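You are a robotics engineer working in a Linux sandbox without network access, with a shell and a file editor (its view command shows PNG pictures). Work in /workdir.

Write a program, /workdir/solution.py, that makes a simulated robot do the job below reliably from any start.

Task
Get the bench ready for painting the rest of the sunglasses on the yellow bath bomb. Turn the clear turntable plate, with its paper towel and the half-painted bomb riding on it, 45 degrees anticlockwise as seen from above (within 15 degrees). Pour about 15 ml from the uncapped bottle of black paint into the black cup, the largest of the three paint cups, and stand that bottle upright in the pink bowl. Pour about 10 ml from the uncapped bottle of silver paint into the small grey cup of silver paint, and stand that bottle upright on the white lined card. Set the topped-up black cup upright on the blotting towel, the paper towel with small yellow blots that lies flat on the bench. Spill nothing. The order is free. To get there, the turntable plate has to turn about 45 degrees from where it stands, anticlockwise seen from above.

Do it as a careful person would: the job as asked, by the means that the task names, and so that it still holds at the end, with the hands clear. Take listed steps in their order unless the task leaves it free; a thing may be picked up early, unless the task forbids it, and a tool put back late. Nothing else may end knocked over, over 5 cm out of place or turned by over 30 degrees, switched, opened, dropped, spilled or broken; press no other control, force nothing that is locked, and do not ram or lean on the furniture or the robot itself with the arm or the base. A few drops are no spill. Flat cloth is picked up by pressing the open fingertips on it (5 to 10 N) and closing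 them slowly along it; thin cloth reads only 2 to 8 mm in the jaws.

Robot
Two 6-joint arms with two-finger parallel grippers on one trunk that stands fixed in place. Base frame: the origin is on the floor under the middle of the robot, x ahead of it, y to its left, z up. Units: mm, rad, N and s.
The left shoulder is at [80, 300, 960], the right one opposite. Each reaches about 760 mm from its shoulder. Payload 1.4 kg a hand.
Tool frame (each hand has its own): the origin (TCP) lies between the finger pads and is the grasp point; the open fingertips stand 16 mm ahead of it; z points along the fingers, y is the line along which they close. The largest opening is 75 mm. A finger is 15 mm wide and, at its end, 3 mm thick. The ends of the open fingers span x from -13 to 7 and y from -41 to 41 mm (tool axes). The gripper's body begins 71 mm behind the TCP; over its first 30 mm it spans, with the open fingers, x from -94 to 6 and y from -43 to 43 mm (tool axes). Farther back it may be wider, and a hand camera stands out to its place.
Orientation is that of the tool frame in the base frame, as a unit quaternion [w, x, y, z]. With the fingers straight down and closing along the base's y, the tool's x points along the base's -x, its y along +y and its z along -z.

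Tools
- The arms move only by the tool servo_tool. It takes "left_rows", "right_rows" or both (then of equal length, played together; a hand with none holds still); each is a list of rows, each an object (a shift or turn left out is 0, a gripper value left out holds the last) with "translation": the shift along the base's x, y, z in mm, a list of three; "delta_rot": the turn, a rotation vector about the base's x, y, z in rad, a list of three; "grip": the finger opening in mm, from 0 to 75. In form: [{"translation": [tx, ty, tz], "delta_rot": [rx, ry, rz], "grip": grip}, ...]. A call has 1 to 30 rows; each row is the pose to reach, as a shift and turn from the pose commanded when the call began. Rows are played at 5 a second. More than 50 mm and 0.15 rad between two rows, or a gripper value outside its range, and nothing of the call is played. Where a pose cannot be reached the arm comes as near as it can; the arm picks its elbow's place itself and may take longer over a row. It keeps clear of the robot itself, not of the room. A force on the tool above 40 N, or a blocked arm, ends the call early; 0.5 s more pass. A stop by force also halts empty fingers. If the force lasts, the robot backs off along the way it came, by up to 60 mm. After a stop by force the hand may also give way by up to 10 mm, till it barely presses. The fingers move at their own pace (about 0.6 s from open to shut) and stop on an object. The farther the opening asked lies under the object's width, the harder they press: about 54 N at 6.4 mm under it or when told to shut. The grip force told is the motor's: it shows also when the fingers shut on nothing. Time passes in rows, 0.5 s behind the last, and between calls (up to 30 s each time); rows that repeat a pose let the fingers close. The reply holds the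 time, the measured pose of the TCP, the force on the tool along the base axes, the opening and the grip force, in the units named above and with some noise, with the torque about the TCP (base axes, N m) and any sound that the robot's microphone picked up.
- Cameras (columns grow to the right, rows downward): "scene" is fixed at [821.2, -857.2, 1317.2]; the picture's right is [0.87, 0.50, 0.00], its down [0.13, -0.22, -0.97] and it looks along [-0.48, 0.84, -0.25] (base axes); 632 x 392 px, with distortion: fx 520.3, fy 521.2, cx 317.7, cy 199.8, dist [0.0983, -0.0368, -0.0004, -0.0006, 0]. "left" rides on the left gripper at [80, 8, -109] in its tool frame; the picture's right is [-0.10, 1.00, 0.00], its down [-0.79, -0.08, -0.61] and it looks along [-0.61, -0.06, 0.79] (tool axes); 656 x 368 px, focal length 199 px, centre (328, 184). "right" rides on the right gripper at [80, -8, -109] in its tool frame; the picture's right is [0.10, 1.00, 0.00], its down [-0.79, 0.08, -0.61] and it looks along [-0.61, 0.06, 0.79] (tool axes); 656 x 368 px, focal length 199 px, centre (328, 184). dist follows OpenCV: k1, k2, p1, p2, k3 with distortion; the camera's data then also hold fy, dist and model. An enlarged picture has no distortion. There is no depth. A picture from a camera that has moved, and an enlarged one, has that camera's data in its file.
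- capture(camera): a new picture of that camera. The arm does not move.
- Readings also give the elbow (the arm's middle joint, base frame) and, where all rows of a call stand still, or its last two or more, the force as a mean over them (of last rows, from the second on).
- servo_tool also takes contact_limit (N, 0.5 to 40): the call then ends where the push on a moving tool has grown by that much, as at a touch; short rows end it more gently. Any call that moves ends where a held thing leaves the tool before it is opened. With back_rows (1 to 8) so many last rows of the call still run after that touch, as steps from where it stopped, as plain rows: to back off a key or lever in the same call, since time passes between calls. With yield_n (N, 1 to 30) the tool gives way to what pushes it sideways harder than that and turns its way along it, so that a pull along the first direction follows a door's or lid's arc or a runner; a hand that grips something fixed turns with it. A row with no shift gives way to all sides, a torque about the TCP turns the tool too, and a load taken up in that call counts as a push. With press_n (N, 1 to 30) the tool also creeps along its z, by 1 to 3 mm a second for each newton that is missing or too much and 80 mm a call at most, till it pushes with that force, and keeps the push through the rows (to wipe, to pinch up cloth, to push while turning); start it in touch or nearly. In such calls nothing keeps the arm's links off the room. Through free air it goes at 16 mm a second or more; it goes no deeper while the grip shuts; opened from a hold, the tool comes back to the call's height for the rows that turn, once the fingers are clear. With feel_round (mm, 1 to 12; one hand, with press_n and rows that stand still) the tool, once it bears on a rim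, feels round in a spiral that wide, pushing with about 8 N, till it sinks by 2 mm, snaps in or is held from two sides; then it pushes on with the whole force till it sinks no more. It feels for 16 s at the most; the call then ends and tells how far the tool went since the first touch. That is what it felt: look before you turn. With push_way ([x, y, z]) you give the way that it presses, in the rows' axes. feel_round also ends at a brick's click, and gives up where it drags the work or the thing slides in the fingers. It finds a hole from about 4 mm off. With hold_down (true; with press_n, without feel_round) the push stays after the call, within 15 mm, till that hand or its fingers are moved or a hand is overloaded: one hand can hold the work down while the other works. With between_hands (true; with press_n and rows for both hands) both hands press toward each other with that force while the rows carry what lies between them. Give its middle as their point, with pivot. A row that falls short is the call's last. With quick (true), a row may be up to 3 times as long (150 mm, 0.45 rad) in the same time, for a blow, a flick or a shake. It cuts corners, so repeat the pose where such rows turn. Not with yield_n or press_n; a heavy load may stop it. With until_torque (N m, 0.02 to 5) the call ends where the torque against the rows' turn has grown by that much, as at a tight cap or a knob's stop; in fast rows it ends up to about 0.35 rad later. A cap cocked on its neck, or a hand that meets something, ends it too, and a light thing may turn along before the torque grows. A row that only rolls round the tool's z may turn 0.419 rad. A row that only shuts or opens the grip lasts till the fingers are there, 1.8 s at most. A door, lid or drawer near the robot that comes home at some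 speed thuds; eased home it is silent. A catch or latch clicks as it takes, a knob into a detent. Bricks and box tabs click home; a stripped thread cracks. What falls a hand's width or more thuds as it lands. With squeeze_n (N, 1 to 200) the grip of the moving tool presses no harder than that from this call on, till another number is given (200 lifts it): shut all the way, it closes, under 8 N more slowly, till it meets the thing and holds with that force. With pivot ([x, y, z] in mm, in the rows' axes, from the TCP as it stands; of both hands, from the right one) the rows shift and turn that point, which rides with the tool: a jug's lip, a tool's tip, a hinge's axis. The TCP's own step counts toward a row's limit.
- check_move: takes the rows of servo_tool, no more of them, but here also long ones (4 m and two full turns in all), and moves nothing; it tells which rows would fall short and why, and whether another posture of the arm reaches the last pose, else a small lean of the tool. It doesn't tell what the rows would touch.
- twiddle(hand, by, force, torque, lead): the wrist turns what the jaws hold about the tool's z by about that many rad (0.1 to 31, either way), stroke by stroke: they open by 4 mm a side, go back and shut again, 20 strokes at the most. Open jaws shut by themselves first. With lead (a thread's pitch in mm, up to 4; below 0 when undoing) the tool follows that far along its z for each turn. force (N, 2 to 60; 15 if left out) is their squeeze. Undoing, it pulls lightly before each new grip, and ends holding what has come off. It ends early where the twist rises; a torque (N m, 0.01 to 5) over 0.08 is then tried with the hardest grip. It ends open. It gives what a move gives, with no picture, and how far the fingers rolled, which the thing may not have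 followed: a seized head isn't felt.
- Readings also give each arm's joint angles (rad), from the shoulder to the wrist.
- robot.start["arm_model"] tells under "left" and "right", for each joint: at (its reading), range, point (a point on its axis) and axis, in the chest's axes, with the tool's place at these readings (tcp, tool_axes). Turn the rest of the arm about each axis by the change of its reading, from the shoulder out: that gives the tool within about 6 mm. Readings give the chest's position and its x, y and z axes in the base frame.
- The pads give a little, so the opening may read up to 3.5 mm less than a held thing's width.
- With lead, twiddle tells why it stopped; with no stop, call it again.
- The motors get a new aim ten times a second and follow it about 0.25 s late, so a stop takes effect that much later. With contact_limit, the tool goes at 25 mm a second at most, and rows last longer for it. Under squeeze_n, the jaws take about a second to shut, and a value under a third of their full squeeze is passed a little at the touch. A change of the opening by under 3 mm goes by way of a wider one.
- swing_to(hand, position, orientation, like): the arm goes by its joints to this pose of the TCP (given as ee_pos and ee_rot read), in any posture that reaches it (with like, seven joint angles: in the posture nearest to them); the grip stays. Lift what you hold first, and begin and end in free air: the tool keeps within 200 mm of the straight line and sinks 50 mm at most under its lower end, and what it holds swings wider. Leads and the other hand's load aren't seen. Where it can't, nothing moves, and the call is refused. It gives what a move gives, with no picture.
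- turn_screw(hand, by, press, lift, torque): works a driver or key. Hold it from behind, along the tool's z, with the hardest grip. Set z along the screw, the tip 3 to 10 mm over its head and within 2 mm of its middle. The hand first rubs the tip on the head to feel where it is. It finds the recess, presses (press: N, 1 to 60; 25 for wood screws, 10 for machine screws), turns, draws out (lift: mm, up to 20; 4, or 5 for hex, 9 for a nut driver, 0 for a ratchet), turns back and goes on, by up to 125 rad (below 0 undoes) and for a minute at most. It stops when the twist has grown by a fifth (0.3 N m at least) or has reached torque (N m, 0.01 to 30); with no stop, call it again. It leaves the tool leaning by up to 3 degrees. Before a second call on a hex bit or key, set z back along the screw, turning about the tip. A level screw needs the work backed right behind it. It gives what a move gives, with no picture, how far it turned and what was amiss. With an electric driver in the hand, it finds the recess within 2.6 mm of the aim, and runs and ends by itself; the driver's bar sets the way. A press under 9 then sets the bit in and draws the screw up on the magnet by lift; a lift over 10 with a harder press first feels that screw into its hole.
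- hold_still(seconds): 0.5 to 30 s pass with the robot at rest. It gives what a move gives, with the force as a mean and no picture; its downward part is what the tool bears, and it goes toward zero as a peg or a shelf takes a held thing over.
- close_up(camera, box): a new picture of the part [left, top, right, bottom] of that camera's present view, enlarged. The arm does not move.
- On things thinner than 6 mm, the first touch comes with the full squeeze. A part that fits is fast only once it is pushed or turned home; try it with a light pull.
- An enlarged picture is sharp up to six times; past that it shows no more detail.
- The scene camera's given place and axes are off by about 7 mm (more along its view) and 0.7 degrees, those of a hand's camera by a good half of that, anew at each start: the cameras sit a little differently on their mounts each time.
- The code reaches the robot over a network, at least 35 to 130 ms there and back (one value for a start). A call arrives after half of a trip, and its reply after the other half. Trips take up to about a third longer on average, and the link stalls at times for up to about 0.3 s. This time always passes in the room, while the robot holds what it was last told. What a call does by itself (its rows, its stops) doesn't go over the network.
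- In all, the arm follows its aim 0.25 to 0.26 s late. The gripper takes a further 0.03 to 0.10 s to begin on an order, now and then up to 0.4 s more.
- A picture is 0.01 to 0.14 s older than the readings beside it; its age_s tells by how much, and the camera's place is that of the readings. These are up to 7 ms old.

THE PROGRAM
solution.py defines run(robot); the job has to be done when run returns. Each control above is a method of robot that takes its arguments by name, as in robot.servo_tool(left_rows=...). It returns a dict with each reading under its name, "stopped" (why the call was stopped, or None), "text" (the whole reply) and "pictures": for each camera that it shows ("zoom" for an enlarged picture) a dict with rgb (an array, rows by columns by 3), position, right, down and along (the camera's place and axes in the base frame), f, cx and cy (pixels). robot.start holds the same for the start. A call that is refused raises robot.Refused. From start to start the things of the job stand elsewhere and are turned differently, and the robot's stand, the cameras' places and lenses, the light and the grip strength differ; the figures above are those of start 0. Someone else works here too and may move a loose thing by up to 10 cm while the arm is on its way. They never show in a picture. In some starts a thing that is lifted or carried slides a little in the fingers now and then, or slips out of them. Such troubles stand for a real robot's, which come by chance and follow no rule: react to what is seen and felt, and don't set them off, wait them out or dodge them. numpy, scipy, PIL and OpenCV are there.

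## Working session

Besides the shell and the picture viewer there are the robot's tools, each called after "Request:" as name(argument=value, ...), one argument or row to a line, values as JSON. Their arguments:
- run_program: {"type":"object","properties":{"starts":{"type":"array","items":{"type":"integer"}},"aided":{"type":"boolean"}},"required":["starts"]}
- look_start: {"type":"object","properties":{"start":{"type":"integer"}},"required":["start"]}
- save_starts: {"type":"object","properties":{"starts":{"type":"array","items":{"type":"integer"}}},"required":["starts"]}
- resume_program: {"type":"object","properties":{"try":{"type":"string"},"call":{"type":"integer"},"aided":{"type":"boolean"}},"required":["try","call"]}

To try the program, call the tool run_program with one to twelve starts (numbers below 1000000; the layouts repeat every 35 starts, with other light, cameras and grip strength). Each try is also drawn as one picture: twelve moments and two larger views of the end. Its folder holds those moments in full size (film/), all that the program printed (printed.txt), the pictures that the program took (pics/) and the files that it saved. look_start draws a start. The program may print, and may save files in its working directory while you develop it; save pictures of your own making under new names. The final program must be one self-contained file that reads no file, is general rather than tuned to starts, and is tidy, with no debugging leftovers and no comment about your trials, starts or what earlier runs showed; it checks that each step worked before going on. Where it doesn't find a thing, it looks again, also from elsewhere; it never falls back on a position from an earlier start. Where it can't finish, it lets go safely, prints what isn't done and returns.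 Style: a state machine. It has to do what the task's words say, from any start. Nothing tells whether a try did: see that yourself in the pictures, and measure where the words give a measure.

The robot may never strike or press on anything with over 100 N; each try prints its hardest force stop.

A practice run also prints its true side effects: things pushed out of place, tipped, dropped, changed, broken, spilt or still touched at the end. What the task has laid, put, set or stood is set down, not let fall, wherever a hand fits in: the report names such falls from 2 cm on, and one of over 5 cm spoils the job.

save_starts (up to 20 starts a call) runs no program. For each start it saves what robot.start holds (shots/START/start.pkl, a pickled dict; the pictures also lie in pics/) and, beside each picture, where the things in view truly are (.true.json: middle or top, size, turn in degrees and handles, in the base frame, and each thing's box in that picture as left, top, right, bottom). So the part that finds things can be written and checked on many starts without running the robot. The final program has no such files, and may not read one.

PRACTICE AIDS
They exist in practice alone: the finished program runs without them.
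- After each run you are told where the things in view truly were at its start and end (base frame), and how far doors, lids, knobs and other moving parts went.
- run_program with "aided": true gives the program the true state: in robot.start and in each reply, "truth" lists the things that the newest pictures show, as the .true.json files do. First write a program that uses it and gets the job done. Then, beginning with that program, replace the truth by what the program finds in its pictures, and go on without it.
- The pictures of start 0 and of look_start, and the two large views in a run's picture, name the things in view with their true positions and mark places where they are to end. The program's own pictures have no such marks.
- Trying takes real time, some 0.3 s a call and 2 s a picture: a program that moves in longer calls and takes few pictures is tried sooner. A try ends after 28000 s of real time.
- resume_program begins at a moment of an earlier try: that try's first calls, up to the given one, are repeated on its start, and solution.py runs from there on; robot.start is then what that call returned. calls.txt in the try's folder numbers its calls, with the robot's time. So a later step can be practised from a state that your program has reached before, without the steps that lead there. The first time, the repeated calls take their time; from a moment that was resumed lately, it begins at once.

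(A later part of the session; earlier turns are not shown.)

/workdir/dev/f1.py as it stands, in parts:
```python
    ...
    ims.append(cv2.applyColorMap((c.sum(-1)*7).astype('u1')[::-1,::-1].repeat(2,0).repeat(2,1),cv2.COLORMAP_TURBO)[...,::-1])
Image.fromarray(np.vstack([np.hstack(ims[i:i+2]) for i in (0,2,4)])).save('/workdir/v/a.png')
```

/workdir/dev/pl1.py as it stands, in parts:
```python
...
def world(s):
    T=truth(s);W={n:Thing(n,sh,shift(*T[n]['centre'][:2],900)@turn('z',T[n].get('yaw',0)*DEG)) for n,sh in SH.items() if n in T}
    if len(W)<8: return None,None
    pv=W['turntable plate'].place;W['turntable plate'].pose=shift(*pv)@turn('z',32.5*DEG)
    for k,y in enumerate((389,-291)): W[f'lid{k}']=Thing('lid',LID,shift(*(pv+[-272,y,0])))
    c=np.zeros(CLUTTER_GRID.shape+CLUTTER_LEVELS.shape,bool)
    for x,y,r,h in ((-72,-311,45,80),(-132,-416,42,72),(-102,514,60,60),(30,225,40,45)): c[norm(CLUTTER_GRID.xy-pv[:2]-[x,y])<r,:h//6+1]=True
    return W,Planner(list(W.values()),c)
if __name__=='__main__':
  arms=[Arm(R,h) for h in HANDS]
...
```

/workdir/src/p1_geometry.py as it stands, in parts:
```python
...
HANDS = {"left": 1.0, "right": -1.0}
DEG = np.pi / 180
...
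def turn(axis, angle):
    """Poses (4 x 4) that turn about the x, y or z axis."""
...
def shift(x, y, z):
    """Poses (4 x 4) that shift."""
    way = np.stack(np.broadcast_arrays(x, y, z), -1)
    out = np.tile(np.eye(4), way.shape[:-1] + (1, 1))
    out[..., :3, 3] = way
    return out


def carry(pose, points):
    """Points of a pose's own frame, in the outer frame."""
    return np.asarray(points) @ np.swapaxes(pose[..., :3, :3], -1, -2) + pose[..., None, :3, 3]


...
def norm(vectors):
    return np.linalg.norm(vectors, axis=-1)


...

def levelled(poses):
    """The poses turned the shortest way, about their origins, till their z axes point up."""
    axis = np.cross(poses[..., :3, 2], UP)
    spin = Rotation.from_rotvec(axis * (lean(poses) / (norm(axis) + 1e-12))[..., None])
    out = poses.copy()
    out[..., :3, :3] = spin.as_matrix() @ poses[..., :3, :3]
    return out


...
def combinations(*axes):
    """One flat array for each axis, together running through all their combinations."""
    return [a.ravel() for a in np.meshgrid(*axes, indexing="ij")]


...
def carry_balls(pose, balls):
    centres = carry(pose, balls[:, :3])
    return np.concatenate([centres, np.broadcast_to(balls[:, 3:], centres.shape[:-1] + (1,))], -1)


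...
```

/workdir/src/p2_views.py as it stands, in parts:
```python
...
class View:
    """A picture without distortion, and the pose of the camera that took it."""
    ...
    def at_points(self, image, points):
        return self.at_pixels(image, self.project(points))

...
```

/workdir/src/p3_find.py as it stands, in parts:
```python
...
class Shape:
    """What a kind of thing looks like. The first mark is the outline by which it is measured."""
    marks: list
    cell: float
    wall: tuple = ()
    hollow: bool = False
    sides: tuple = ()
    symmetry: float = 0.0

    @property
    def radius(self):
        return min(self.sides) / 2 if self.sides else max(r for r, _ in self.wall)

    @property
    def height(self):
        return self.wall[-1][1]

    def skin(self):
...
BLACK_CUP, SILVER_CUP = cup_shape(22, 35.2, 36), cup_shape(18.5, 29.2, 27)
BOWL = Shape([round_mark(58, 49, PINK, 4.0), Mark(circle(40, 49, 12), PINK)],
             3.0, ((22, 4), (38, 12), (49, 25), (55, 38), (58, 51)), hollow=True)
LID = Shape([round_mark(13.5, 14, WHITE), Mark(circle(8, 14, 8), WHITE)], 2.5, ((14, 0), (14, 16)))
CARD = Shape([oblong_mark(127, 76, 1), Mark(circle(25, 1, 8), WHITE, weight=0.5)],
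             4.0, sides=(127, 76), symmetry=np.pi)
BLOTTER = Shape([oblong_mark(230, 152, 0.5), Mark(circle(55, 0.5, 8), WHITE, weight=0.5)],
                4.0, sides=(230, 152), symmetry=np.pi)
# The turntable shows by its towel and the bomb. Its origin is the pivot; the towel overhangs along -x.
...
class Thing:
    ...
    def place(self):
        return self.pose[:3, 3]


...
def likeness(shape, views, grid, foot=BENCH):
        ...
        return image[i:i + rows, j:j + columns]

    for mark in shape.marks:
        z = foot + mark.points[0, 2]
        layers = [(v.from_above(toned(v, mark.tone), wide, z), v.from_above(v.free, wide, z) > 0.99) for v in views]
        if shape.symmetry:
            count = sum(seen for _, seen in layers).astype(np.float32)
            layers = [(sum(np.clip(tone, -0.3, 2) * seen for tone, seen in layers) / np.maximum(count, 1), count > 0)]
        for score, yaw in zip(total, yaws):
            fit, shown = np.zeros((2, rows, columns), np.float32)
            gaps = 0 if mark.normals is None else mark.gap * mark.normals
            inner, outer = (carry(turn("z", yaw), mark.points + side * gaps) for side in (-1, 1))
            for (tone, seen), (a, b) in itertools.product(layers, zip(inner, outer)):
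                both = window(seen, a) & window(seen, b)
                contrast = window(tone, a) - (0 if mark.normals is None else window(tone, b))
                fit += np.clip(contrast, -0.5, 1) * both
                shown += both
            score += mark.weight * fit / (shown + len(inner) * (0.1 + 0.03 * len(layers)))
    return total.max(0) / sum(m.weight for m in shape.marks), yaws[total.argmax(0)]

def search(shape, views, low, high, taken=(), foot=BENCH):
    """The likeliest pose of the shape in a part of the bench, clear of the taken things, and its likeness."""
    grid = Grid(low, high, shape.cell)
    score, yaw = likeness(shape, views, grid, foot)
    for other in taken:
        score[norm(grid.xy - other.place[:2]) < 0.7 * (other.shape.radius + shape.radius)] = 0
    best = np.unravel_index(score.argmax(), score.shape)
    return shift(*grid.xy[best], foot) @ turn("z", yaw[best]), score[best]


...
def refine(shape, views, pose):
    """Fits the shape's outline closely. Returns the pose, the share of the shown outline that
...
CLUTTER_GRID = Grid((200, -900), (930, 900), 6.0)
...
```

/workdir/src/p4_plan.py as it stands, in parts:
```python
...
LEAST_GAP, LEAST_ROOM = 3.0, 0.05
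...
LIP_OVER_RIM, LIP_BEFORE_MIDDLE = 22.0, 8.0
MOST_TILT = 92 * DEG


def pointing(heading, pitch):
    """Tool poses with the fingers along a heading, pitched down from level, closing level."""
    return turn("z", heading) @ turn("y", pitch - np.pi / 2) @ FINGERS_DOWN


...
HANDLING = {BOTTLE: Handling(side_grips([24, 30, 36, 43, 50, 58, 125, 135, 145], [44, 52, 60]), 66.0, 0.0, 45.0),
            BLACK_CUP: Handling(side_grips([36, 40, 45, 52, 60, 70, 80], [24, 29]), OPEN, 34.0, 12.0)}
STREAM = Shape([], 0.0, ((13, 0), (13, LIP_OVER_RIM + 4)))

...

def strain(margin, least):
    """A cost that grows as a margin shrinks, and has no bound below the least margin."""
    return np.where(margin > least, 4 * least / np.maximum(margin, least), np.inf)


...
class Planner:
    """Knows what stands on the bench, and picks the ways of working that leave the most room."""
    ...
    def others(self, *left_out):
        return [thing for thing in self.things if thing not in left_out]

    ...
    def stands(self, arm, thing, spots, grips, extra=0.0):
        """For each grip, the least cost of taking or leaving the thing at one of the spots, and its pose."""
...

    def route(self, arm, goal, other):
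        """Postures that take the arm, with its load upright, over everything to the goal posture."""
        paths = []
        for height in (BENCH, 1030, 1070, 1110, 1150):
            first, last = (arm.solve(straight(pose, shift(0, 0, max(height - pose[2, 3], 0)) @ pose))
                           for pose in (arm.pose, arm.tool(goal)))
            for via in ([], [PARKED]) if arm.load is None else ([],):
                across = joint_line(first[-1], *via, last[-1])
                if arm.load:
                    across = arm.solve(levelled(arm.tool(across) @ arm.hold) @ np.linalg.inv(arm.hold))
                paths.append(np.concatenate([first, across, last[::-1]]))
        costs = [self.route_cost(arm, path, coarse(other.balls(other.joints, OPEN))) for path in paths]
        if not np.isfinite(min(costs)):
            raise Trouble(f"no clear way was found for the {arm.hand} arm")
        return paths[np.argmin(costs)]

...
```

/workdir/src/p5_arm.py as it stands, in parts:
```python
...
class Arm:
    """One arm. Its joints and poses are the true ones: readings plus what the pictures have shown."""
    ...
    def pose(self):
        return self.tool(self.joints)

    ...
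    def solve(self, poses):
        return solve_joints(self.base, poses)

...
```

```bash
cd /workdir; head -c 4200 runs/006_start0/printed.txt | cut -c1-170; cat > dev/show.py <<'EOF'
import pickle,sys,numpy as np,cv2
from PIL import Image
def sheet(ims,cols,labels=None,scale=1,out='/workdir/v/a.png'):
    ims=[cv2.resize(np.ascontiguousarray(i),None,fx=scale,fy=scale,interpolation=cv2.INTER_AREA) for i in ims]
    h=max(i.shape[0] for i in ims);w=max(i.shape[1] for i in ims);ims=[np.pad(i,((0,h-i.shape[0]),(0,w-i.shape[1]),(0,0))) for i in ims]
    for i,l in zip(ims,labels or []): cv2.putText(i,str(l),(4,16),0,.5,(0,255,0),1)
    ims+=[ims[0]*0]*(-len(ims)%cols)
    Image.fromarray(np.vstack([np.hstack(ims[i:i+cols]) for i in range(0,len(ims),cols)])).save(out)
if __name__=='__main__':
    D,W=pickle.load(open(f'/workdir/runs/{sys.argv[1]}/D.pkl','rb'))
    S=[d for d in D if d[0] in sys.argv[2].split(',')];sheet([d[2] for d in S],int(sys.argv[3]),[d[0] for d in S],float(sys.argv[4]))
EOF
python3 dev/show.py 006_start0 t0z,t72z,t76z,t80z,t82z,latez 3 0.8
```

```text
turntable [772. -24.] 0.74
blotting towel [720. 156.] 0.73
pink bowl [378. 246.] 0.79
card [ 372. -120.] 0.88
black cup [444.  96.] 0.69
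silver cup [490. -22.] 0.61
black bottle [ 494. -184.] 0.64
silver bottle [504. 198.] 0.63
lid [ 502. -318.] 0.92
other lid [498. 365.] 0.91
rms 0.8435542987998638
left 30 60.0 [ 50. 340.]
hover left True [-1.5  0.6 -0.4 -0.   0.2 -0. ]
refine [0.6 0.1] (np.float64(0.8333333333333334), np.float64(0.8333333333333334))
at left True [ 0.5  0.3  0.1 -0.  -0.1 -0. ]
width 36.8 41.0
closed left True [ 0.  -0.2 -0.1 -0.  -0.1  0. ]
{'centre': [505.0, 194.0, 952.0], 'yaw': 179.0, 'tilt': 0, 'foot_top_z': [900.0, 1003.0]}
over left True [ 0.1 -1.  -1.  -0.   0.1 -0. ]
{'centre': [432.0, 78.0, 1001.0], 'yaw': 179.0, 'tilt': 1, 'foot_top_z': [949.0, 1053.0]} [[430.1  82.1 999.7]]
lookouts 23
t0 right True [-2.3 -2.4 -0.3 -0.3 -0.1 -0.5]
own60 left True [-0.6 -0.3  0.1  0.2 -0.4 -0.2]
t60 right True [ 0.1  0.3  0.6  0.  -0.1  0. ]
  tilt 60.3 {'centre': [410.0, 50.0, 977.0], 'yaw': 161.0, 'tilt': 60, 'foot_top_z': [928.0, 1025.0]} [[407.9  51.4 976.4]] 80.5 []
t68 right True [ 0.1  0.1  0.6 -0.  -0.   0. ]
  tilt 67.8 {'centre': [410.0, 49.0, 972.0], 'yaw': 157.0, 'tilt': 68, 'foot_top_z': [928.0, 1016.0]} [[407.   50.2 971.9]] 86.1 []
t72 right True [ 0.1  0.1  0.1  0.  -0.1  0. ]
  tilt 71.8 {'centre': [409.0, 49.0, 967.0], 'yaw': 154.0, 'tilt': 72, 'foot_top_z': [925.0, 1008.0]} [[406.4  49.6 967.1]] 91.1 []
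t74 right True [ 0.3  0.  -0.1  0.1 -0.   0. ]
  tilt 73.8 {'centre': [409.0, 49.0, 965.0], 'yaw': 153.0, 'tilt': 74, 'foot_top_z': [925.0, 1004.0]} [[406.1  49.7 965. ]] 95.7 []
t76 right True [-0.1  0.   0.7 -0.1 -0.   0. ]
  tilt 76.1 {'centre': [408.0, 49.0, 960.0], 'yaw': 151.0, 'tilt': 76, 'foot_top_z': [922.0, 998.0]} [[405.2  49.6 960.4]] 100.3 []
t78 right True [-0.   0.2 -0.4  0.  -0.   0. ]
  tilt 77.7 {'centre': [410.0, 49.0, 960.0], 'yaw': 150.0, 'tilt': 78, 'foot_top_z': [923.0, 997.0]} [[406.6  49.8 960.6]] 104.9 []
t80 right True [ 0.2  0.   0.1  0.  -0.   0. ]
  tilt 79.5 {'centre': [410.0, 49.0, 961.0], 'yaw': 148.0, 'tilt': 80, 'foot_top_z': [925.0, 996.0]} [[406.8  49.4 961.1]] 109.5 []
t82 right True [-0.2  0.1 -0.3  0.  -0.  -0. ]
  tilt 81.8 {'centre': [409.0, 49.0, 959.0], 'yaw': 147.0, 'tilt': 82, 'foot_top_z': [926.0, 993.0]} [[405.7  49.7 960. ]] 114.1 []
t84 right True [ 0.3 -0.   0.5 -0.   0.   0. ]
  tilt 83.8 {'centre': [409.0, 49.0, 961.0], 'yaw': 145.0, 'tilt': 84, 'foot_top_z': [928.0, 993.0]} [[405.7  49.6 961.3]] 118.7 []
late right True [-0.1  0.1  0.1  0.  -0.   0. ]
ownlate left True [ 1.1  0.9 -0.9  0.1 -0.1  0.1]
back right True [-0.1  0.2 -0.3  0.  -0.  -0. ]
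ownback left True [-1.3 -0.8 -0.2 -0.4  0.3 -0. ]
above left True [-1.   1.3  0.2  0.5 -0.4  0.1]
down 911.2 -1.2 [0.1, 0.2, 2.2]
down 908.4 -0.3 [-0.1, 0.1, 1.5]
down 906.7 -0.6 [0.1, -0.3, 1.7]
down 905.9 -1.8 [1.1, 1.1, 2.7]
down 906.1 -4.1 [0.3, -0.7, 2.2]
down 905.6 -5.5 [-0.4, 0.6, 3.0]
down left True [ 0.1 -0.1  0.   0.  -0.   0. ]
{'centre': [382.0, 242.0, 959.0], 'yaw': 99.0, 'tilt': 1, 'foot_top_z': [907.0, 1011.0]}
left left True [-0.3  0.1 -0.7 -0.1 -0.   0. ]
{'centre': [384.0, 243.0, 958.0], 'yaw': 99.0, 'tilt': 0, 'foot_top_z': [907.0, 1010.0]}
right 30 52.0 [110. 330.]
hover right True [-1.3 -0.2 -1.9  0.1  0.4  0.3]
refine [ 0.4 -0.2] (np.float64(0.75), np.float64(0.75))
at right True [-0.6 -0.1 -1.1 -0.1  0.1  0. ]
width 37.1 41.0
closed right True [ 0.   0.3  0.1  0.1 -0.1  0.1]
{'centre': [493.0, -187.0, 951.0], 'yaw': -129.0, 'tilt': 0, 'foot_top_z': [900.0, 1003.0]}
over right True [ 2.  -2.6 -1.  -0.6 -0.  -0.4]
{'centre': [499.0, -46.0, 999.0], 'yaw': -40.0, 'tilt': 1, 'foot_top_z': [947.0, 1051.0]} [[498.8 -43.8 996.2]]
lookouts 37
t0 left True [-0.8  1.2  1.1  0.  -0.1  0.4]
own60 right True [-0.5  2.1 -0.5  0.5 -0.   0. ]
t60 left True [ 0.1 -0.3 -0.1  0.   0.  -0.1]
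  tilt 59.9 {'centre': [507.0, -76.0, 968.0], 'yaw': -20.0, 'tilt': 60, 'foot_top_z': [920.0, 1017.0]} [[508.3 -76.6 968.3]] 198.1 []
t68 left True [ 0.  -0.4 -0.3  0.  -0.  -0. ]
  tilt 67.9 {'centre': [510.0, -79.0, 960.0], 'yaw': -12.0, 'tilt': 68, 'foot_top_z': [917.0, 1004.0]} [[510.4 -78.9 960.7]] 203.
```

View /workdir/v/a.png

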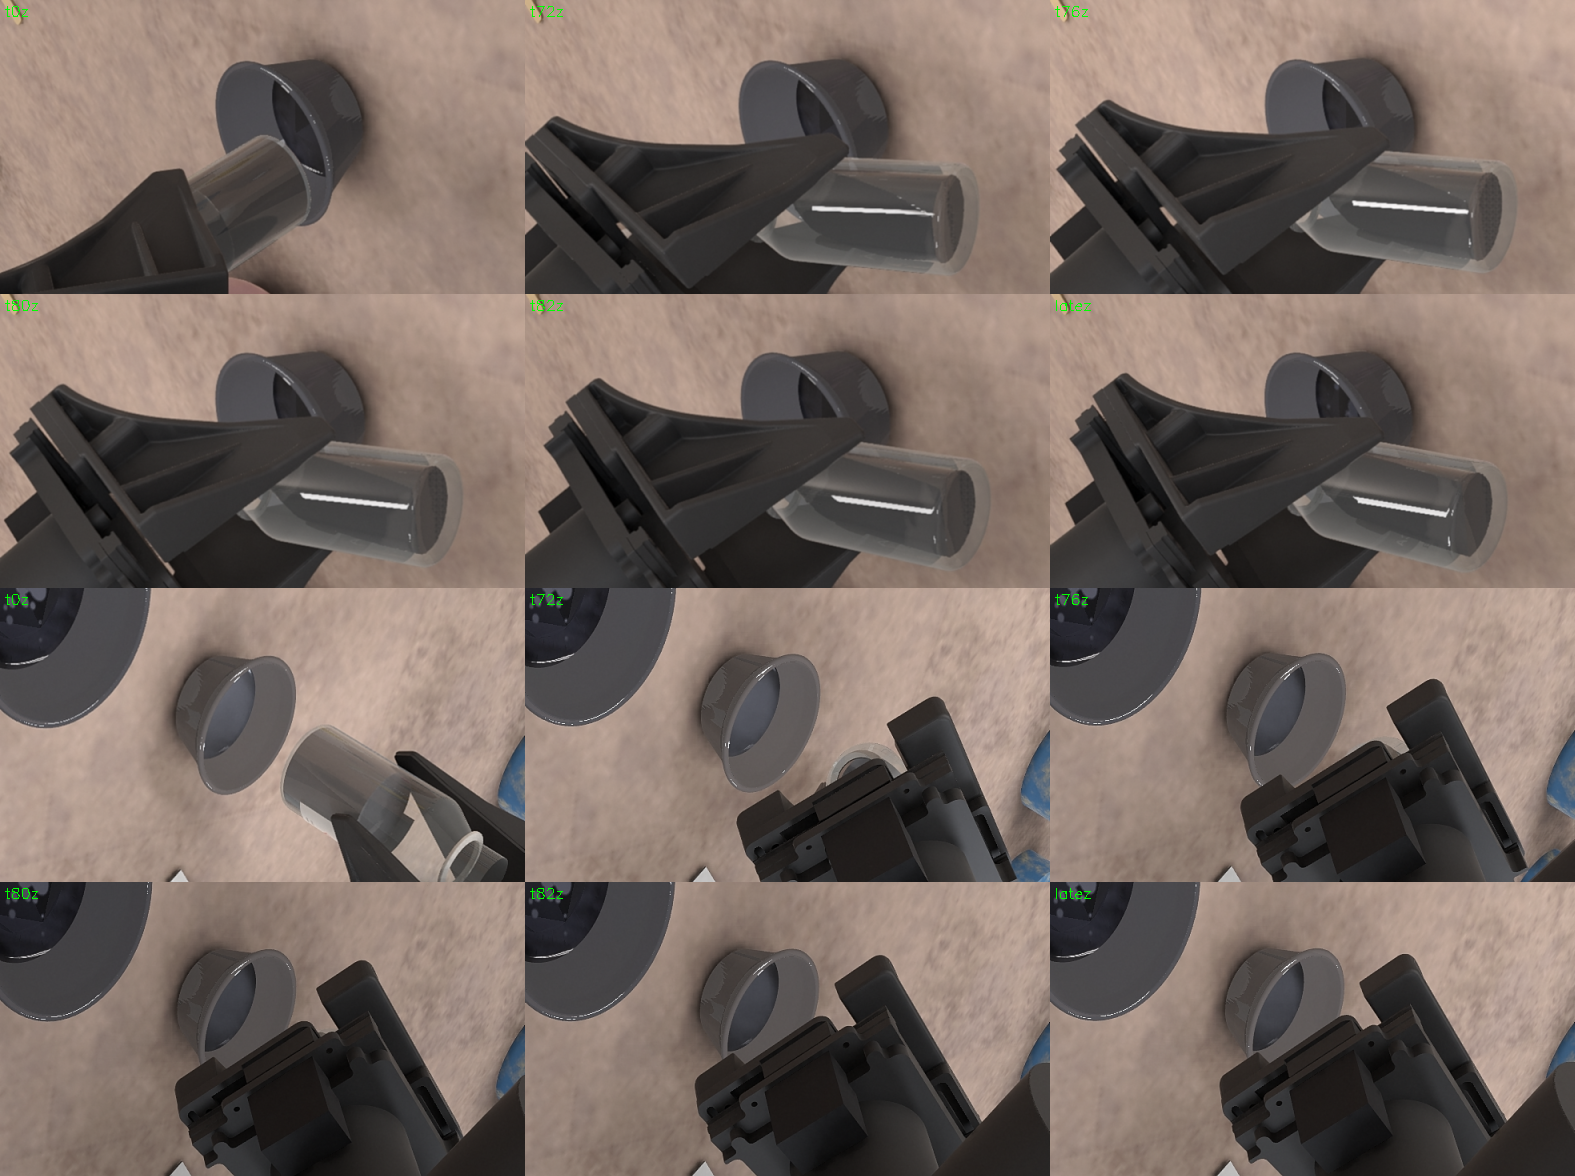

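```bash
cd /workdir; python3 dev/show.py 006_start0 closed,closedz,ownlate,backz,ownbackz,hover 3 0.8
```

```text
(no output)
```

View /workdir/v/a.png

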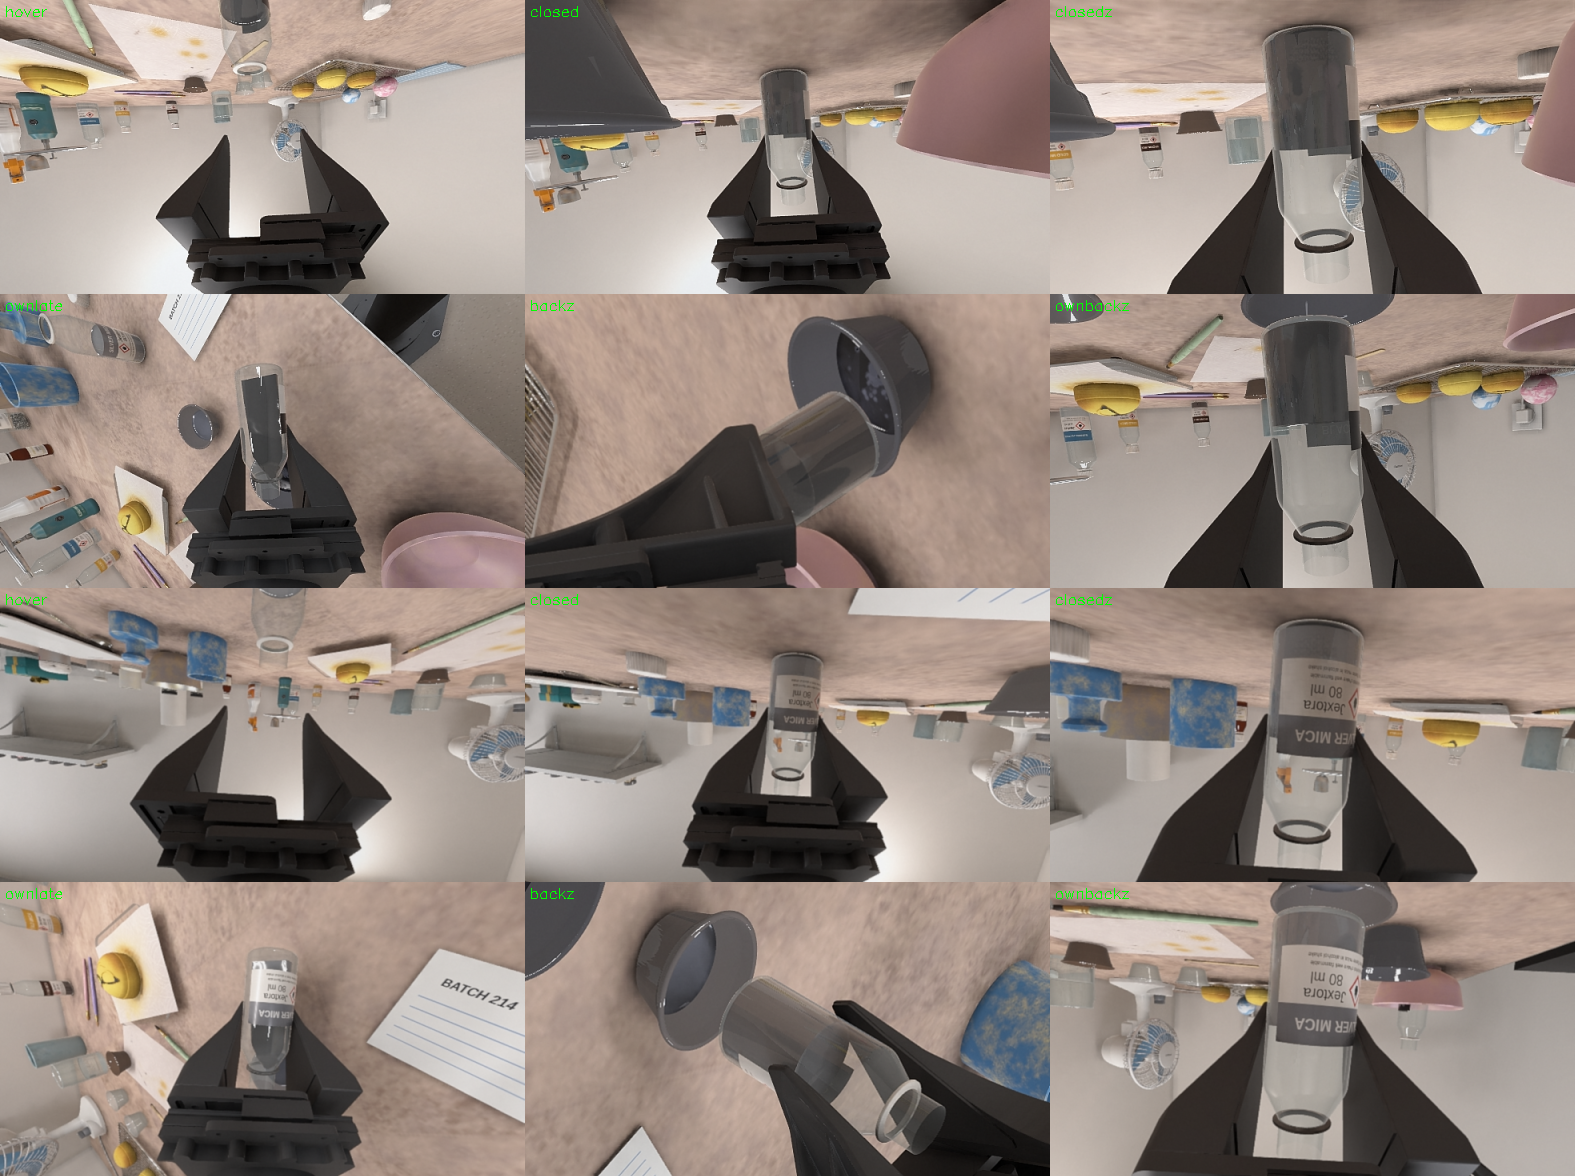

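```bash
cd /workdir; python3 - <<'EOF'
import sys;sys.path.insert(0,'dev')
from show import *
D,W=pickle.load(open('runs/006_start0/D.pkl','rb'))
g=lambda t,k=0:[d for d in D if d[0]==t][k][2]
def c(i,x,y,w=130,s=3): return cv2.resize(np.clip(i[max(y-w//2,0):y+w//2,max(x-w//2,0):x+w//2]*1.7,0,255).astype('u1'),(390,390),interpolation=cv2.INTER_CUBIC)
sheet([c(g('t0z'),370,150),c(g('t84z'),370,130),c(g('latez'),370,130),c(g('backz'),420,100),c(g('t0z',1),65,65),c(g('ownlate'),335,230,80),c(g('closedz'),330,180),c(g('ownbackz'),330,180)],4,'t0 t84 late back later ownlate closed ownback'.split())
EOF
```

```text
(no output)
```

View /workdir/v/a.png

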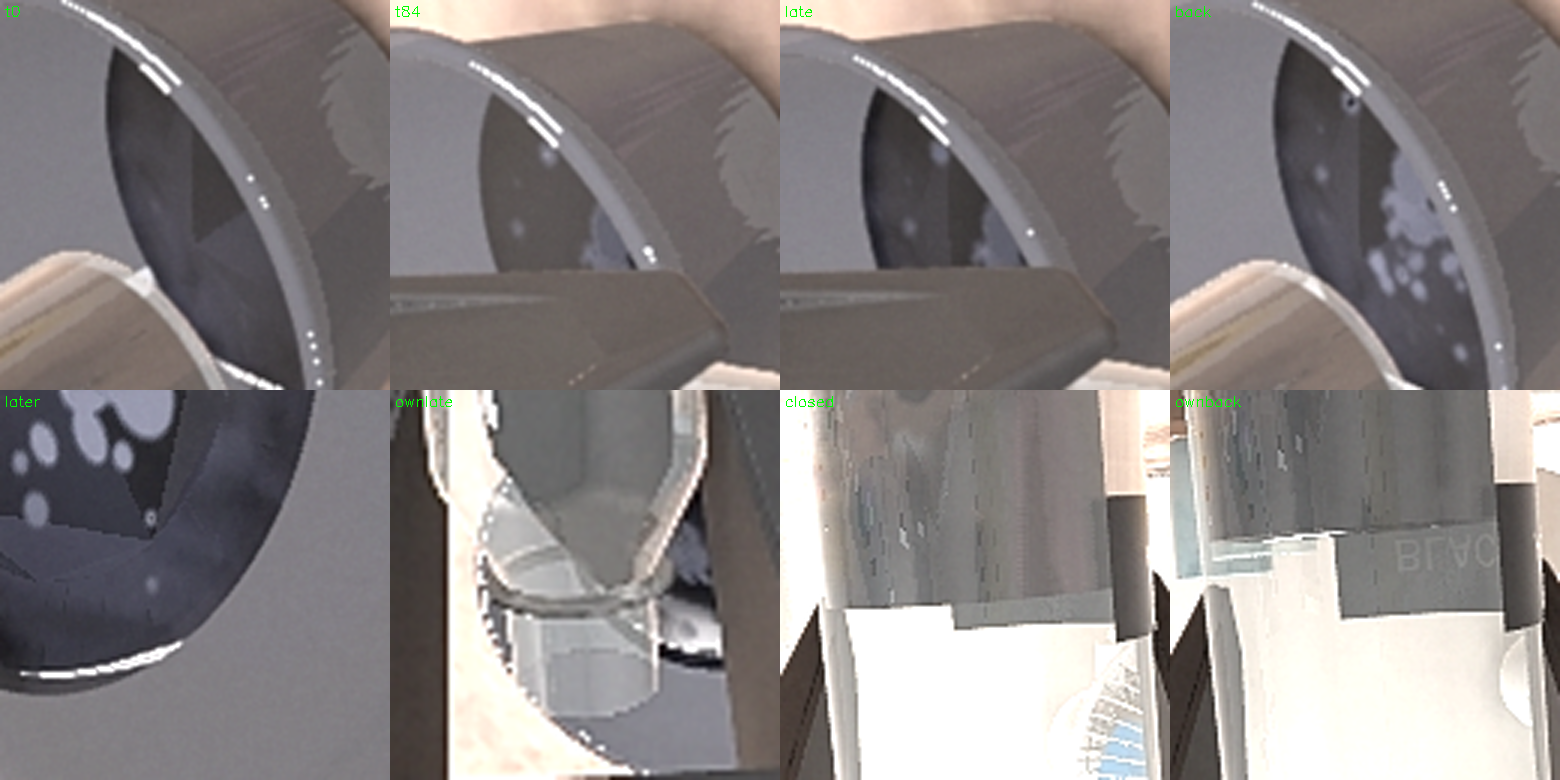

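```bash
cd /workdir; cat > dev/ld.py <<'EOF'
import sys,time,pickle,glob
sys.path[:0]=['/workdir/dev']
exec(''.join(open(f).read() for f in sorted(glob.glob('/workdir/src/p[1-9]*.py'))))
from show import sheet
np.set_printoptions(precision=1,suppress=True,linewidth=200)
def load(run):
    D,W=pickle.load(open(f'/workdir/runs/{run}/D.pkl','rb'));V=[]
    for d in D:
        v=View({'rgb':d[2],'f':d[3],'cx':d[4][0]+.5,'cy':d[4][1]+.5},d[5]);v.bench_tone=d[6];v.tag,v.hand,v.tool,v.hold,v.width,v.mount,v.truth=d[0],d[1],*d[7:];V.append(v)
    return V,W
EOF
python3 - <<'EOF'
exec(open('/workdir/dev/ld.py').read())
V,W=load('006_start0');ims=[];L=[]
for v in V:
    if not(v.tag[-1]=='z' and v.tag[0] in 'tlb'): continue
    n,sh=('black cup',BLACK_CUP) if v.hand=='right' else ('silver cup',SILVER_CUP)
    p,a,b=refine(sh,[v],W[n]);c=p[:3,3];az=np.arctan2(*(c-v.eye)[1::-1])+np.linspace(-90,90,181)*DEG
    z=np.arange(0,40,.2)[::-1];r=np.interp(z,[0,sh.height-2],[sh.wall[0][0],sh.wall[1][0]])-1.5
    P=c+np.stack([r[:,None]*np.cos(az),r[:,None]*np.sin(az),z[:,None]+0*az],-1)
    im=v.at_points(v.rgb,P);g=v.at_points(v.tones,P)[...,0];d=-ndimage.gaussian_filter1d(g,2,axis=0,order=1);d[z>sh.height-8]=0
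    lv=z[d.argmax(0)];print(v.tag,n,p[:2,3]-W[n][:2,3],round(a,2),lv[40:141:10])
    ims.append(np.clip(im*1.7,0,255).astype('u1'));L.append(v.tag)
sheet(ims,8,L)
EOF
```

```text
t0z black cup [0.4 0.8] 0.5 [10.6 10.4 10.4 10.4 10.4 10.2 10.2 10.  10.4  9.6  9. ]
t60z black cup [0.5 1.3] 0.33 [10.2 10.2 10.2 10.2 10.  10.  10.   8.   4.2  9.4  7.2]
t68z black cup [0.6 1.1] 0.42 [10.4 10.4 10.2 10.2 10.2 10.   4.4  3.   3.8  6.4  4.2]
t72z black cup [0.6 1.2] 0.42 [10.2 10.2 10.2 10.2 10.2  3.8 11.8 11.   5.6 10.8  1. ]
t74z black cup [0.6 1. ] 0.33 [10.4 10.2 10.2 10.2 10.2  2.8 10.  15.4  7.  19.6  0.4]
t76z black cup [0.7 0.8] 0.29 [10.4 10.4 10.4 10.4  9.8  1.   5.6 23.2 12.  28.   3.8]
t78z black cup [0.7 0.5] 0.33 [10.4 10.4 10.4 10.4  5.4  6.8  5.4 27.2  3.8  8.   4.4]
t80z black cup [0.7 0.5] 0.33 [10.4 10.4 10.4 10.6  4.8  9.8  5.8 21.8 22.6  6.2  4.4]
t82z black cup [0.7 0.6] 0.25 [10.4 10.4 10.4 10.4  5.2 14.   4.6  4.2  6.8 15.6  4.6]
t84z black cup [0.7 0.5] 0.33 [12.2 12.2 12.2 12.2 11.4  5.2  5.   7.   3.2  9.4  5.2]
latez black cup [0.7 0.7] 0.33 [13.2 13.2 13.2 13.2  4.6  5.4  4.4 21.4  3.4  7.4  0.4]
backz black cup [0.5 0.5] 0.54 [13.6 13.4 13.6 13.4 13.6 13.2 11.4 11.2 11.6 12.8 12.2]
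t0z silver cup [ 0.6 -0.9] 0.67 [9.6 7.8 9.2 9.2 9.2 9.2 9.2 9.2 9.2 9.4 9.4]
t60z silver cup [ 0.6 -1. ] 0.71 [9.4 7.8 9.  9.2 9.2 9.2 9.2 9.2 9.2 9.4 9.4]
t68z silver cup [ 0.6 -1.2] 0.62 [9.4 7.8 9.  9.2 9.2 9.2 9.2 9.2 9.2 9.4 9.4]
t72z silver cup [ 0.6 -1.1] 0.75 [9.4 7.8 9.2 9.2 9.2 9.2 9.2 9.2 9.2 9.2 9.4]
t74z silver cup [ 0.6 -1.1] 0.58 [9.4 7.8 9.2 9.2 9.2 9.2 9.2 9.2 9.2 9.4 9.4]
t76z silver cup [ 0.7 -1. ] 0.54 [9.6 7.8 9.2 9.2 9.2 9.2 9.2 9.2 9.2 9.4 9.2]
t78z silver cup [ 1.2 -2.9] 0.46 [8.4 6.8 8.2 8.  8.  8.2 8.  8.  8.2 8.4 8.6]
t80z silver cup [ 1.  -3.2] 0.46 [8.2 6.6 8.  8.  7.8 8.  8.  8.  8.  8.2 8.6]
t82z silver cup [ 1.2 -3. ] 0.5 [ 8.4 19.   8.   8.   8.   8.   8.   8.   8.2  8.2  8.4]
latez silver cup [ 1.  -0.8] 0.46 [9.8 8.  9.4 9.2 9.2 9.2 9.2 9.2 9.2 9.2 9.2]
backz silver cup [ 0.5 -0.8] 0.62 [9.4 7.8 9.2 9.2 9.2 9.2 9.2 9.2 9.2 9.2 9.4]
```

View /workdir/v/a.png

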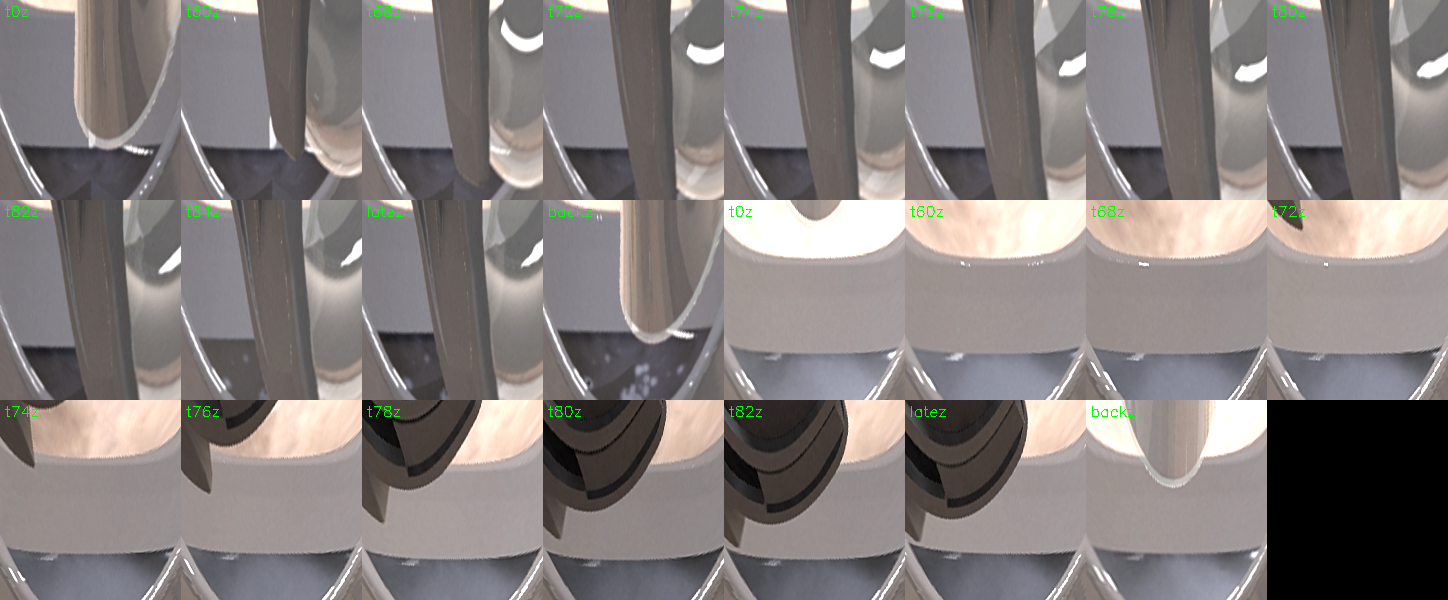

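```bash
cd /workdir
python3 - <<'EOF'
p='/workdir/src/p4_plan.py';s=open(p).read()
s=s.replace('''def strain(''','''def pushing_pose(plate, turned, orientation):
    """Tool poses with the shut fingertips at the bare side of the plate, once that has turned so far."""
    tip = carry(plate.pose @ turn("z", turned), PLATE_PUSHED_AT[None])[..., 0, :]
    return shift(*np.moveaxis(tip, -1, 0)) @ orientation @ shift(-1, 0, -14)


def strain(''')
s=s.replace("MOST_TILT = 92 * DEG\n","MOST_TILT = 95 * DEG\nPLATE_PUSHED_AT = np.array([-52.0, 81.0, 14.0])\nPLATE_RUN_UP = 11 * DEG\n")
s=s.replace("STREAM = Shape(","BOMB = Shape([], 0.0, ((50, 0), (50, 55)))\nSTREAM = Shape(")
s=s.replace('''    def route(self''','''    def pushes(self, arm, plate, angle):
        """The least cost of pushing the plate round by the angle, and the tool's orientation for it."""
        heading, pitch, roll = combinations(np.arange(-90, -14, 7.5) * DEG, np.r_[22:40:2, 40:71:6] * DEG,
                                            np.arange(-105, 106, 15) * DEG)
        orientations = pointing(heading + yaw(plate.pose), pitch) @ turn("z", roll)
        series = pushing_pose(plate, np.linspace(-PLATE_RUN_UP, angle, 5), orientations[:, None])
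        series = np.concatenate([series, shift(0, 0, 50) @ series[:, [0, -1]]], 1)
        cost = self.cost(arm, arm.solve(series), 0.0, self.others(plate) + [Thing("bomb", BOMB, plate.pose)])
        return cost.min(), orientations[cost.argmin()]

    def free_spots(self, thing, sheet):
        """Spots well inside a flat sheet for the thing to stand on, and a cost for each."""
        x, y = combinations(*(np.linspace(-1, 1, count) * max(side / 2 - thing.shape.radius - 12, 0)
                              for side, count in zip(sheet.shape.sides, (7, 3))))
        spots = carry(sheet.pose, np.c_[x, y, np.full(len(x), sheet.shape.floor)])
        gap = self.gap(carry_balls(shift(*spots.T), thing.shape.balls), self.others(thing))
        return spots, strain(gap, LEAST_GAP) + np.hypot(x / sheet.shape.sides[0], y / sheet.shape.sides[1]) * 4

    def route(self''')
s=s.replace("np.arange(-90, -14, 7.5)","np.arange(-90, -6, 7.5)")
open(p,'w').write(s)
p='/workdir/src/p1_geometry.py';s=open(p).read()
s=s.replace('''def levelled(''','''def yaw(pose):
    return np.arctan2(pose[1, 0], pose[0, 0])


def levelled(''')
open(p,'w').write(s)
p='/workdir/src/p3_find.py';s=open(p).read()
s=s.replace("    symmetry: float = 0.0\n","    symmetry: float = 0.0\n    floor: float = 0.0\n")
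s=s.replace("hollow=True)","hollow=True, floor=7.0)").replace("sides=(127, 76), symmetry=np.pi)","sides=(127, 76), symmetry=np.pi, floor=2.0)").replace("sides=(230, 152), symmetry=np.pi)","sides=(230, 152), symmetry=np.pi, floor=1.0)")
s=s.replace("for score, yaw in zip(total, yaws)","for score, angle in zip(total, yaws)").replace('carry(turn("z", yaw), mark.points','carry(turn("z", angle), mark.points').replace("score, yaw = likeness","score, yaws = likeness").replace('turn("z", yaw[best])','turn("z", yaws[best])')
open(p,'w').write(s)
EOF
cat > dev/pl2.py <<'EOF'
from pl1 import *
arms=[Arm(R,h) for h in HANDS]
for s in eval(sys.argv[1]):
    W,P=world(s);pl=W['turntable plate'];o=[];t0=time.time()
    c=P.clutter<0
    for t in np.linspace(0,1,40): c[norm(CLUTTER_GRID.xy-pl.place[:2]-[-216+162*t,101-34*t])<5,:2]=True
    P=Planner(P.things,c)
    def push():
        r=[P.pushes(a,pl,45*DEG) for a in arms];k=np.argmin([x[0] for x in r]);return '%s%.1f p%d'%('lr'[k],r[k][0],round(np.arcsin(-r[k][1][2,2])/DEG))
    o.append(push())
    for b,d,z in (('black paint bottle','pink weighing bowl',7),('silver paint bottle','batch card',2)):
        W[b].pose=shift(0,0,z)@W[d].pose;o.append(push())
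    cup=W['black paint cup'];G=HANDLING[BLACK_CUP].grips;sp,ex=P.free_spots(cup,W['blotting paper towel']);r=[]
    for a in arms:
        c1,_=P.stands(a,cup,[cup.place],G);c2,p=P.stands(a,cup,sp,G,ex);k=(c1+c2).argmin();r.append((c1[k]+c2[k],a.hand[0],c1[k],c2[k],round(np.arctan2(-G[k][2,2],G[k][0,2])/DEG),G[k][2,3],p[k]))
    r=min(r,key=lambda x:x[0]);cup.pose=r[-1];o.append(push())
    print(s,pl.place[:2],' | '.join(o),'  cup %s %.1f %.1f p%d h%d'%r[1:6],r[-1][:2,3]-W['blotting paper towel'].place[:2],round(time.time()-t0),flush=True)
EOF
cd dev; python3 pl2.py "range(0,35,2)" > /tmp/a.txt & python3 pl2.py "range(1,35,2)" > /tmp/b.txt; wait; sort -n /tmp/a.txt /tmp/b.txt; cd ..; python3 - <<'EOF'
import pickle
L=pickle.load(open('/workdir/runs/006_start0/log.pkl','rb'))
for n,k,r in L[44:54]: print(n,[t['centre'] for t in r.get('truth') or [] if t['name']=='black paint bottle'])
print(L[50][2]['text'][:900])
EOF
```

```text
0 [772. -29.] r1.8 p22 | r1.8 p22 | r1.8 p22 | r1.8 p22   cup l 1.9 3.6 p36 h29 [-67.8  28.8] 1
1 [ 772. -429.] r1.7 p34 | r1.7 p34 | r1.7 p34 | r1.7 p34   cup r 0.8 3.2 p40 h29 [-67.8   0. ] 3
2 [772. -29.] r1.8 p22 | r1.8 p22 | r1.9 p28 | r1.8 p26   cup l 1.9 3.6 p36 h29 [-67.8  28.8] 1
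3 [772.  71.] l2.3 p24 | l2.3 p24 | l2.1 p32 | l2.1 p32   cup l inf inf p36 h24 [-67.8 -28.8] 2
4 [772.  71.] l2.1 p28 | l2.1 p28 | l2.1 p28 | l2.1 p28   cup l 0.8 3.2 p40 h29 [-67.8  28.8] 2
5 [772. -29.] r1.8 p22 | r1.8 p22 | r1.8 p22 | r1.8 p22   cup l 1.9 3.6 p36 h29 [-67.8  28.8] 1
6 [772. -29.] r1.9 p28 | r1.9 p28 | r1.8 p22 | r1.8 p22   cup l 1.9 4.2 p36 h29 [-67.8  28.8] 1
7 [772. -79.] r2.0 p30 | r2.0 p30 | r2.0 p30 | r2.0 p30   cup l 1.9 4.7 p36 h29 [-67.8  28.8] 1
8 [772. 171.] l1.8 p34 | l1.8 p34 | l1.8 p34 | l1.8 p34   cup l 0.9 3.2 p40 h29 [-67.8   0. ] 3
9 [772. -29.] r1.9 p28 | r1.9 p28 | r2.0 p30 | r2.0 p30   cup l 1.9 3.6 p36 h29 [-67.8  28.8] 1
10 [822.  21.] l3.7 p24 | l3.7 p24 | l3.7 p24 | l4.0 p28   cup l inf inf p36 h24 [-67.8 -28.8] 0
11 [772. -29.] r2.1 p28 | r2.1 p28 | r1.8 p22 | r1.8 p22   cup l 1.9 3.6 p36 h29 [-67.8  28.8] 1
12 [772.  71.] l2.1 p28 | l2.1 p28 | l2.1 p28 | l2.1 p28   cup l 0.8 3.2 p40 h29 [-67.8  28.8] 2
13 [772.  21.] l2.4 p30 | l2.4 p30 | l2.4 p30 | l2.5 p32   cup l 1.1 3.6 p40 h24 [-67.8  28.8] 2
14 [772. -29.] r1.9 p28 | r1.9 p28 | r1.9 p28 | r1.9 p28   cup l 2.0 3.6 p36 h29 [-67.8  28.8] 1
15 [772. -29.] r1.9 p28 | r1.9 p28 | r1.8 p22 | r1.8 p22   cup l 1.9 3.6 p36 h29 [-67.8  28.8] 2
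16 [772. -29.] r2.5 p32 | r2.5 p32 | r1.9 p28 | r1.9 p28   cup l 1.9 4.2 p36 h29 [-67.8  28.8] 2
17 [772. 171.] l1.9 p34 | l1.9 p34 | l1.9 p34 | l1.9 p34   cup l 0.9 3.2 p40 h29 [-67.8   0. ] 3
18 [772.  21.] l2.5 p30 | l2.5 p30 | l2.1 p28 | l2.1 p28   cup l 1.1 3.5 p40 h24 [-67.8  28.8] 2
19 [772.  21.] l2.1 p28 | l2.1 p28 | l2.1 p28 | l2.1 p28   cup l 1.1 3.5 p40 h24 [-67.8  28.8] 2
20 [772. -29.] r1.8 p22 | r1.8 p22 | r1.8 p22 | r1.8 p22   cup l 1.9 3.6 p36 h29 [-67.8  28.8] 1
21 [772.  21.] l2.5 p30 | l2.5 p30 | l2.1 p28 | l2.1 p28   cup l 1.9 3.4 p36 h29 [-67.8   0. ] 2
22 [772. -29.] l2.6 p28 | l2.6 p28 | r1.8 p22 | r1.8 p22   cup l 1.9 3.6 p36 h29 [-67.8  28.8] 2
23 [772. -29.] r2.0 p24 | r2.0 p24 | r1.8 p22 | r1.8 p22   cup l 1.9 3.7 p36 h29 [-67.8  28.8] 1
24 [772. -29.] r1.8 p22 | r1.8 p22 | r1.9 p28 | r1.9 p28   cup l 1.9 3.6 p36 h29 [-67.8  28.8] 2
25 [772. -29.] l2.6 p28 | l2.6 p28 | r1.8 p22 | r1.8 p22   cup l 1.9 3.6 p36 h29 [-67.8  28.8] 1
26 [ 772. -429.] r1.7 p30 | r1.7 p30 | r1.7 p30 | r1.7 p30   cup r 0.8 3.2 p40 h29 [-67.8   0. ] 3
27 [772. -29.] r2.3 p34 | r2.3 p34 | r1.8 p22 | r1.8 p22   cup l 1.9 4.5 p36 h29 [-67.8   0. ] 1
28 [822.  21.] l3.7 p24 | l3.7 p24 | l3.7 p24 | l4.0 p28   cup l inf inf p36 h24 [-67.8 -28.8] 1
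29 [772. -29.] r1.8 p22 | r1.8 p22 | r1.8 p22 | r1.8 p22   cup l 1.9 4.2 p36 h29 [-67.8  28.8] 2
30 [772. -29.] l2.6 p30 | l2.6 p30 | r1.8 p22 | r1.8 p22   cup l 1.9 3.6 p36 h29 [-67.8  28.8] 2
31 [772. -29.] r1.9 p26 | r1.9 p26 | r1.8 p22 | r1.8 p22   cup l 1.9 3.6 p36 h29 [-67.8  28.8] 1
32 [772. -29.] r1.8 p26 | r1.8 p26 | r1.8 p26 | r1.8 p26   cup l 1.9 3.6 p36 h29 [-67.8  28.8] 2
33 [772. -29.] r2.4 p34 | r2.4 p34 | r2.1 p30 | r2.1 p30   cup l 1.9 3.6 p36 h29 [-67.8  28.8] 1
34 [822.  21.] l3.7 p24 | l3.7 p24 | l3.7 p24 | l4.0 p28   cup l inf inf p36 h24 [-67.8 -28.8] 1
servo_tool [[432.0, 78.0, 1001.0]]
capture [[432.0, 78.0, 1001.0]]
close_up [[432.0, 78.0, 1001.0]]
servo_tool [[431.0, 78.0, 1001.0]]
capture [[431.0, 78.0, 1001.0]]
close_up [[431.0, 78.0, 1001.0]]
servo_tool [[407.0, 51.0, 981.0]]
capture [[407.0, 51.0, 981.0]]
servo_tool [[408.0, 51.0, 977.0]]
servo_tool [[408.0, 51.0, 977.0]]
clock: 74.8
left_ee_pos: [413.9, 52.6, 984.9]
left_ee_rot: [0.081, -0.357, 0.92, -0.138]
left_wrist_force: [-1.9, 0.5, -0.4]
left_ft_torque: [0.03, -0.02, 0.07]
left_width: 36.8
left_gripper_force: 41.0
left_joint angles: [0.492, 0.374, 0.0, 1.4, 1.052, 1.515, 1.239]
left_elbow: [163.0, 245.0, 1205.9]
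right_ee_pos: [353.6, -162.3, 1142.0]
right_ee_rot: [-0.406, 0.825, -0.393, -0.011]
right_wrist_force: [-2.0, 0.2, -2.6]
right_ft_torque: [-0.03, 0.06, -0.07]
right_width: 75.1
right_gripper_force: 0.1
right_joint angles: [0.241, -0.258, 0.0, 1.6, 1.201, 0.942, -1.812]
right_elbow: [14.1, -311.1, 1215.1]
left joints allow a turn about the tool's z of: [3.491, -0.698]
chest position: [0.0, 0.2, 960.0]
chest axes: [[1.0, 0.0, 0.0], [0.0, 1.0, 0.0], [0.0, 0.0, 1.0]]
```

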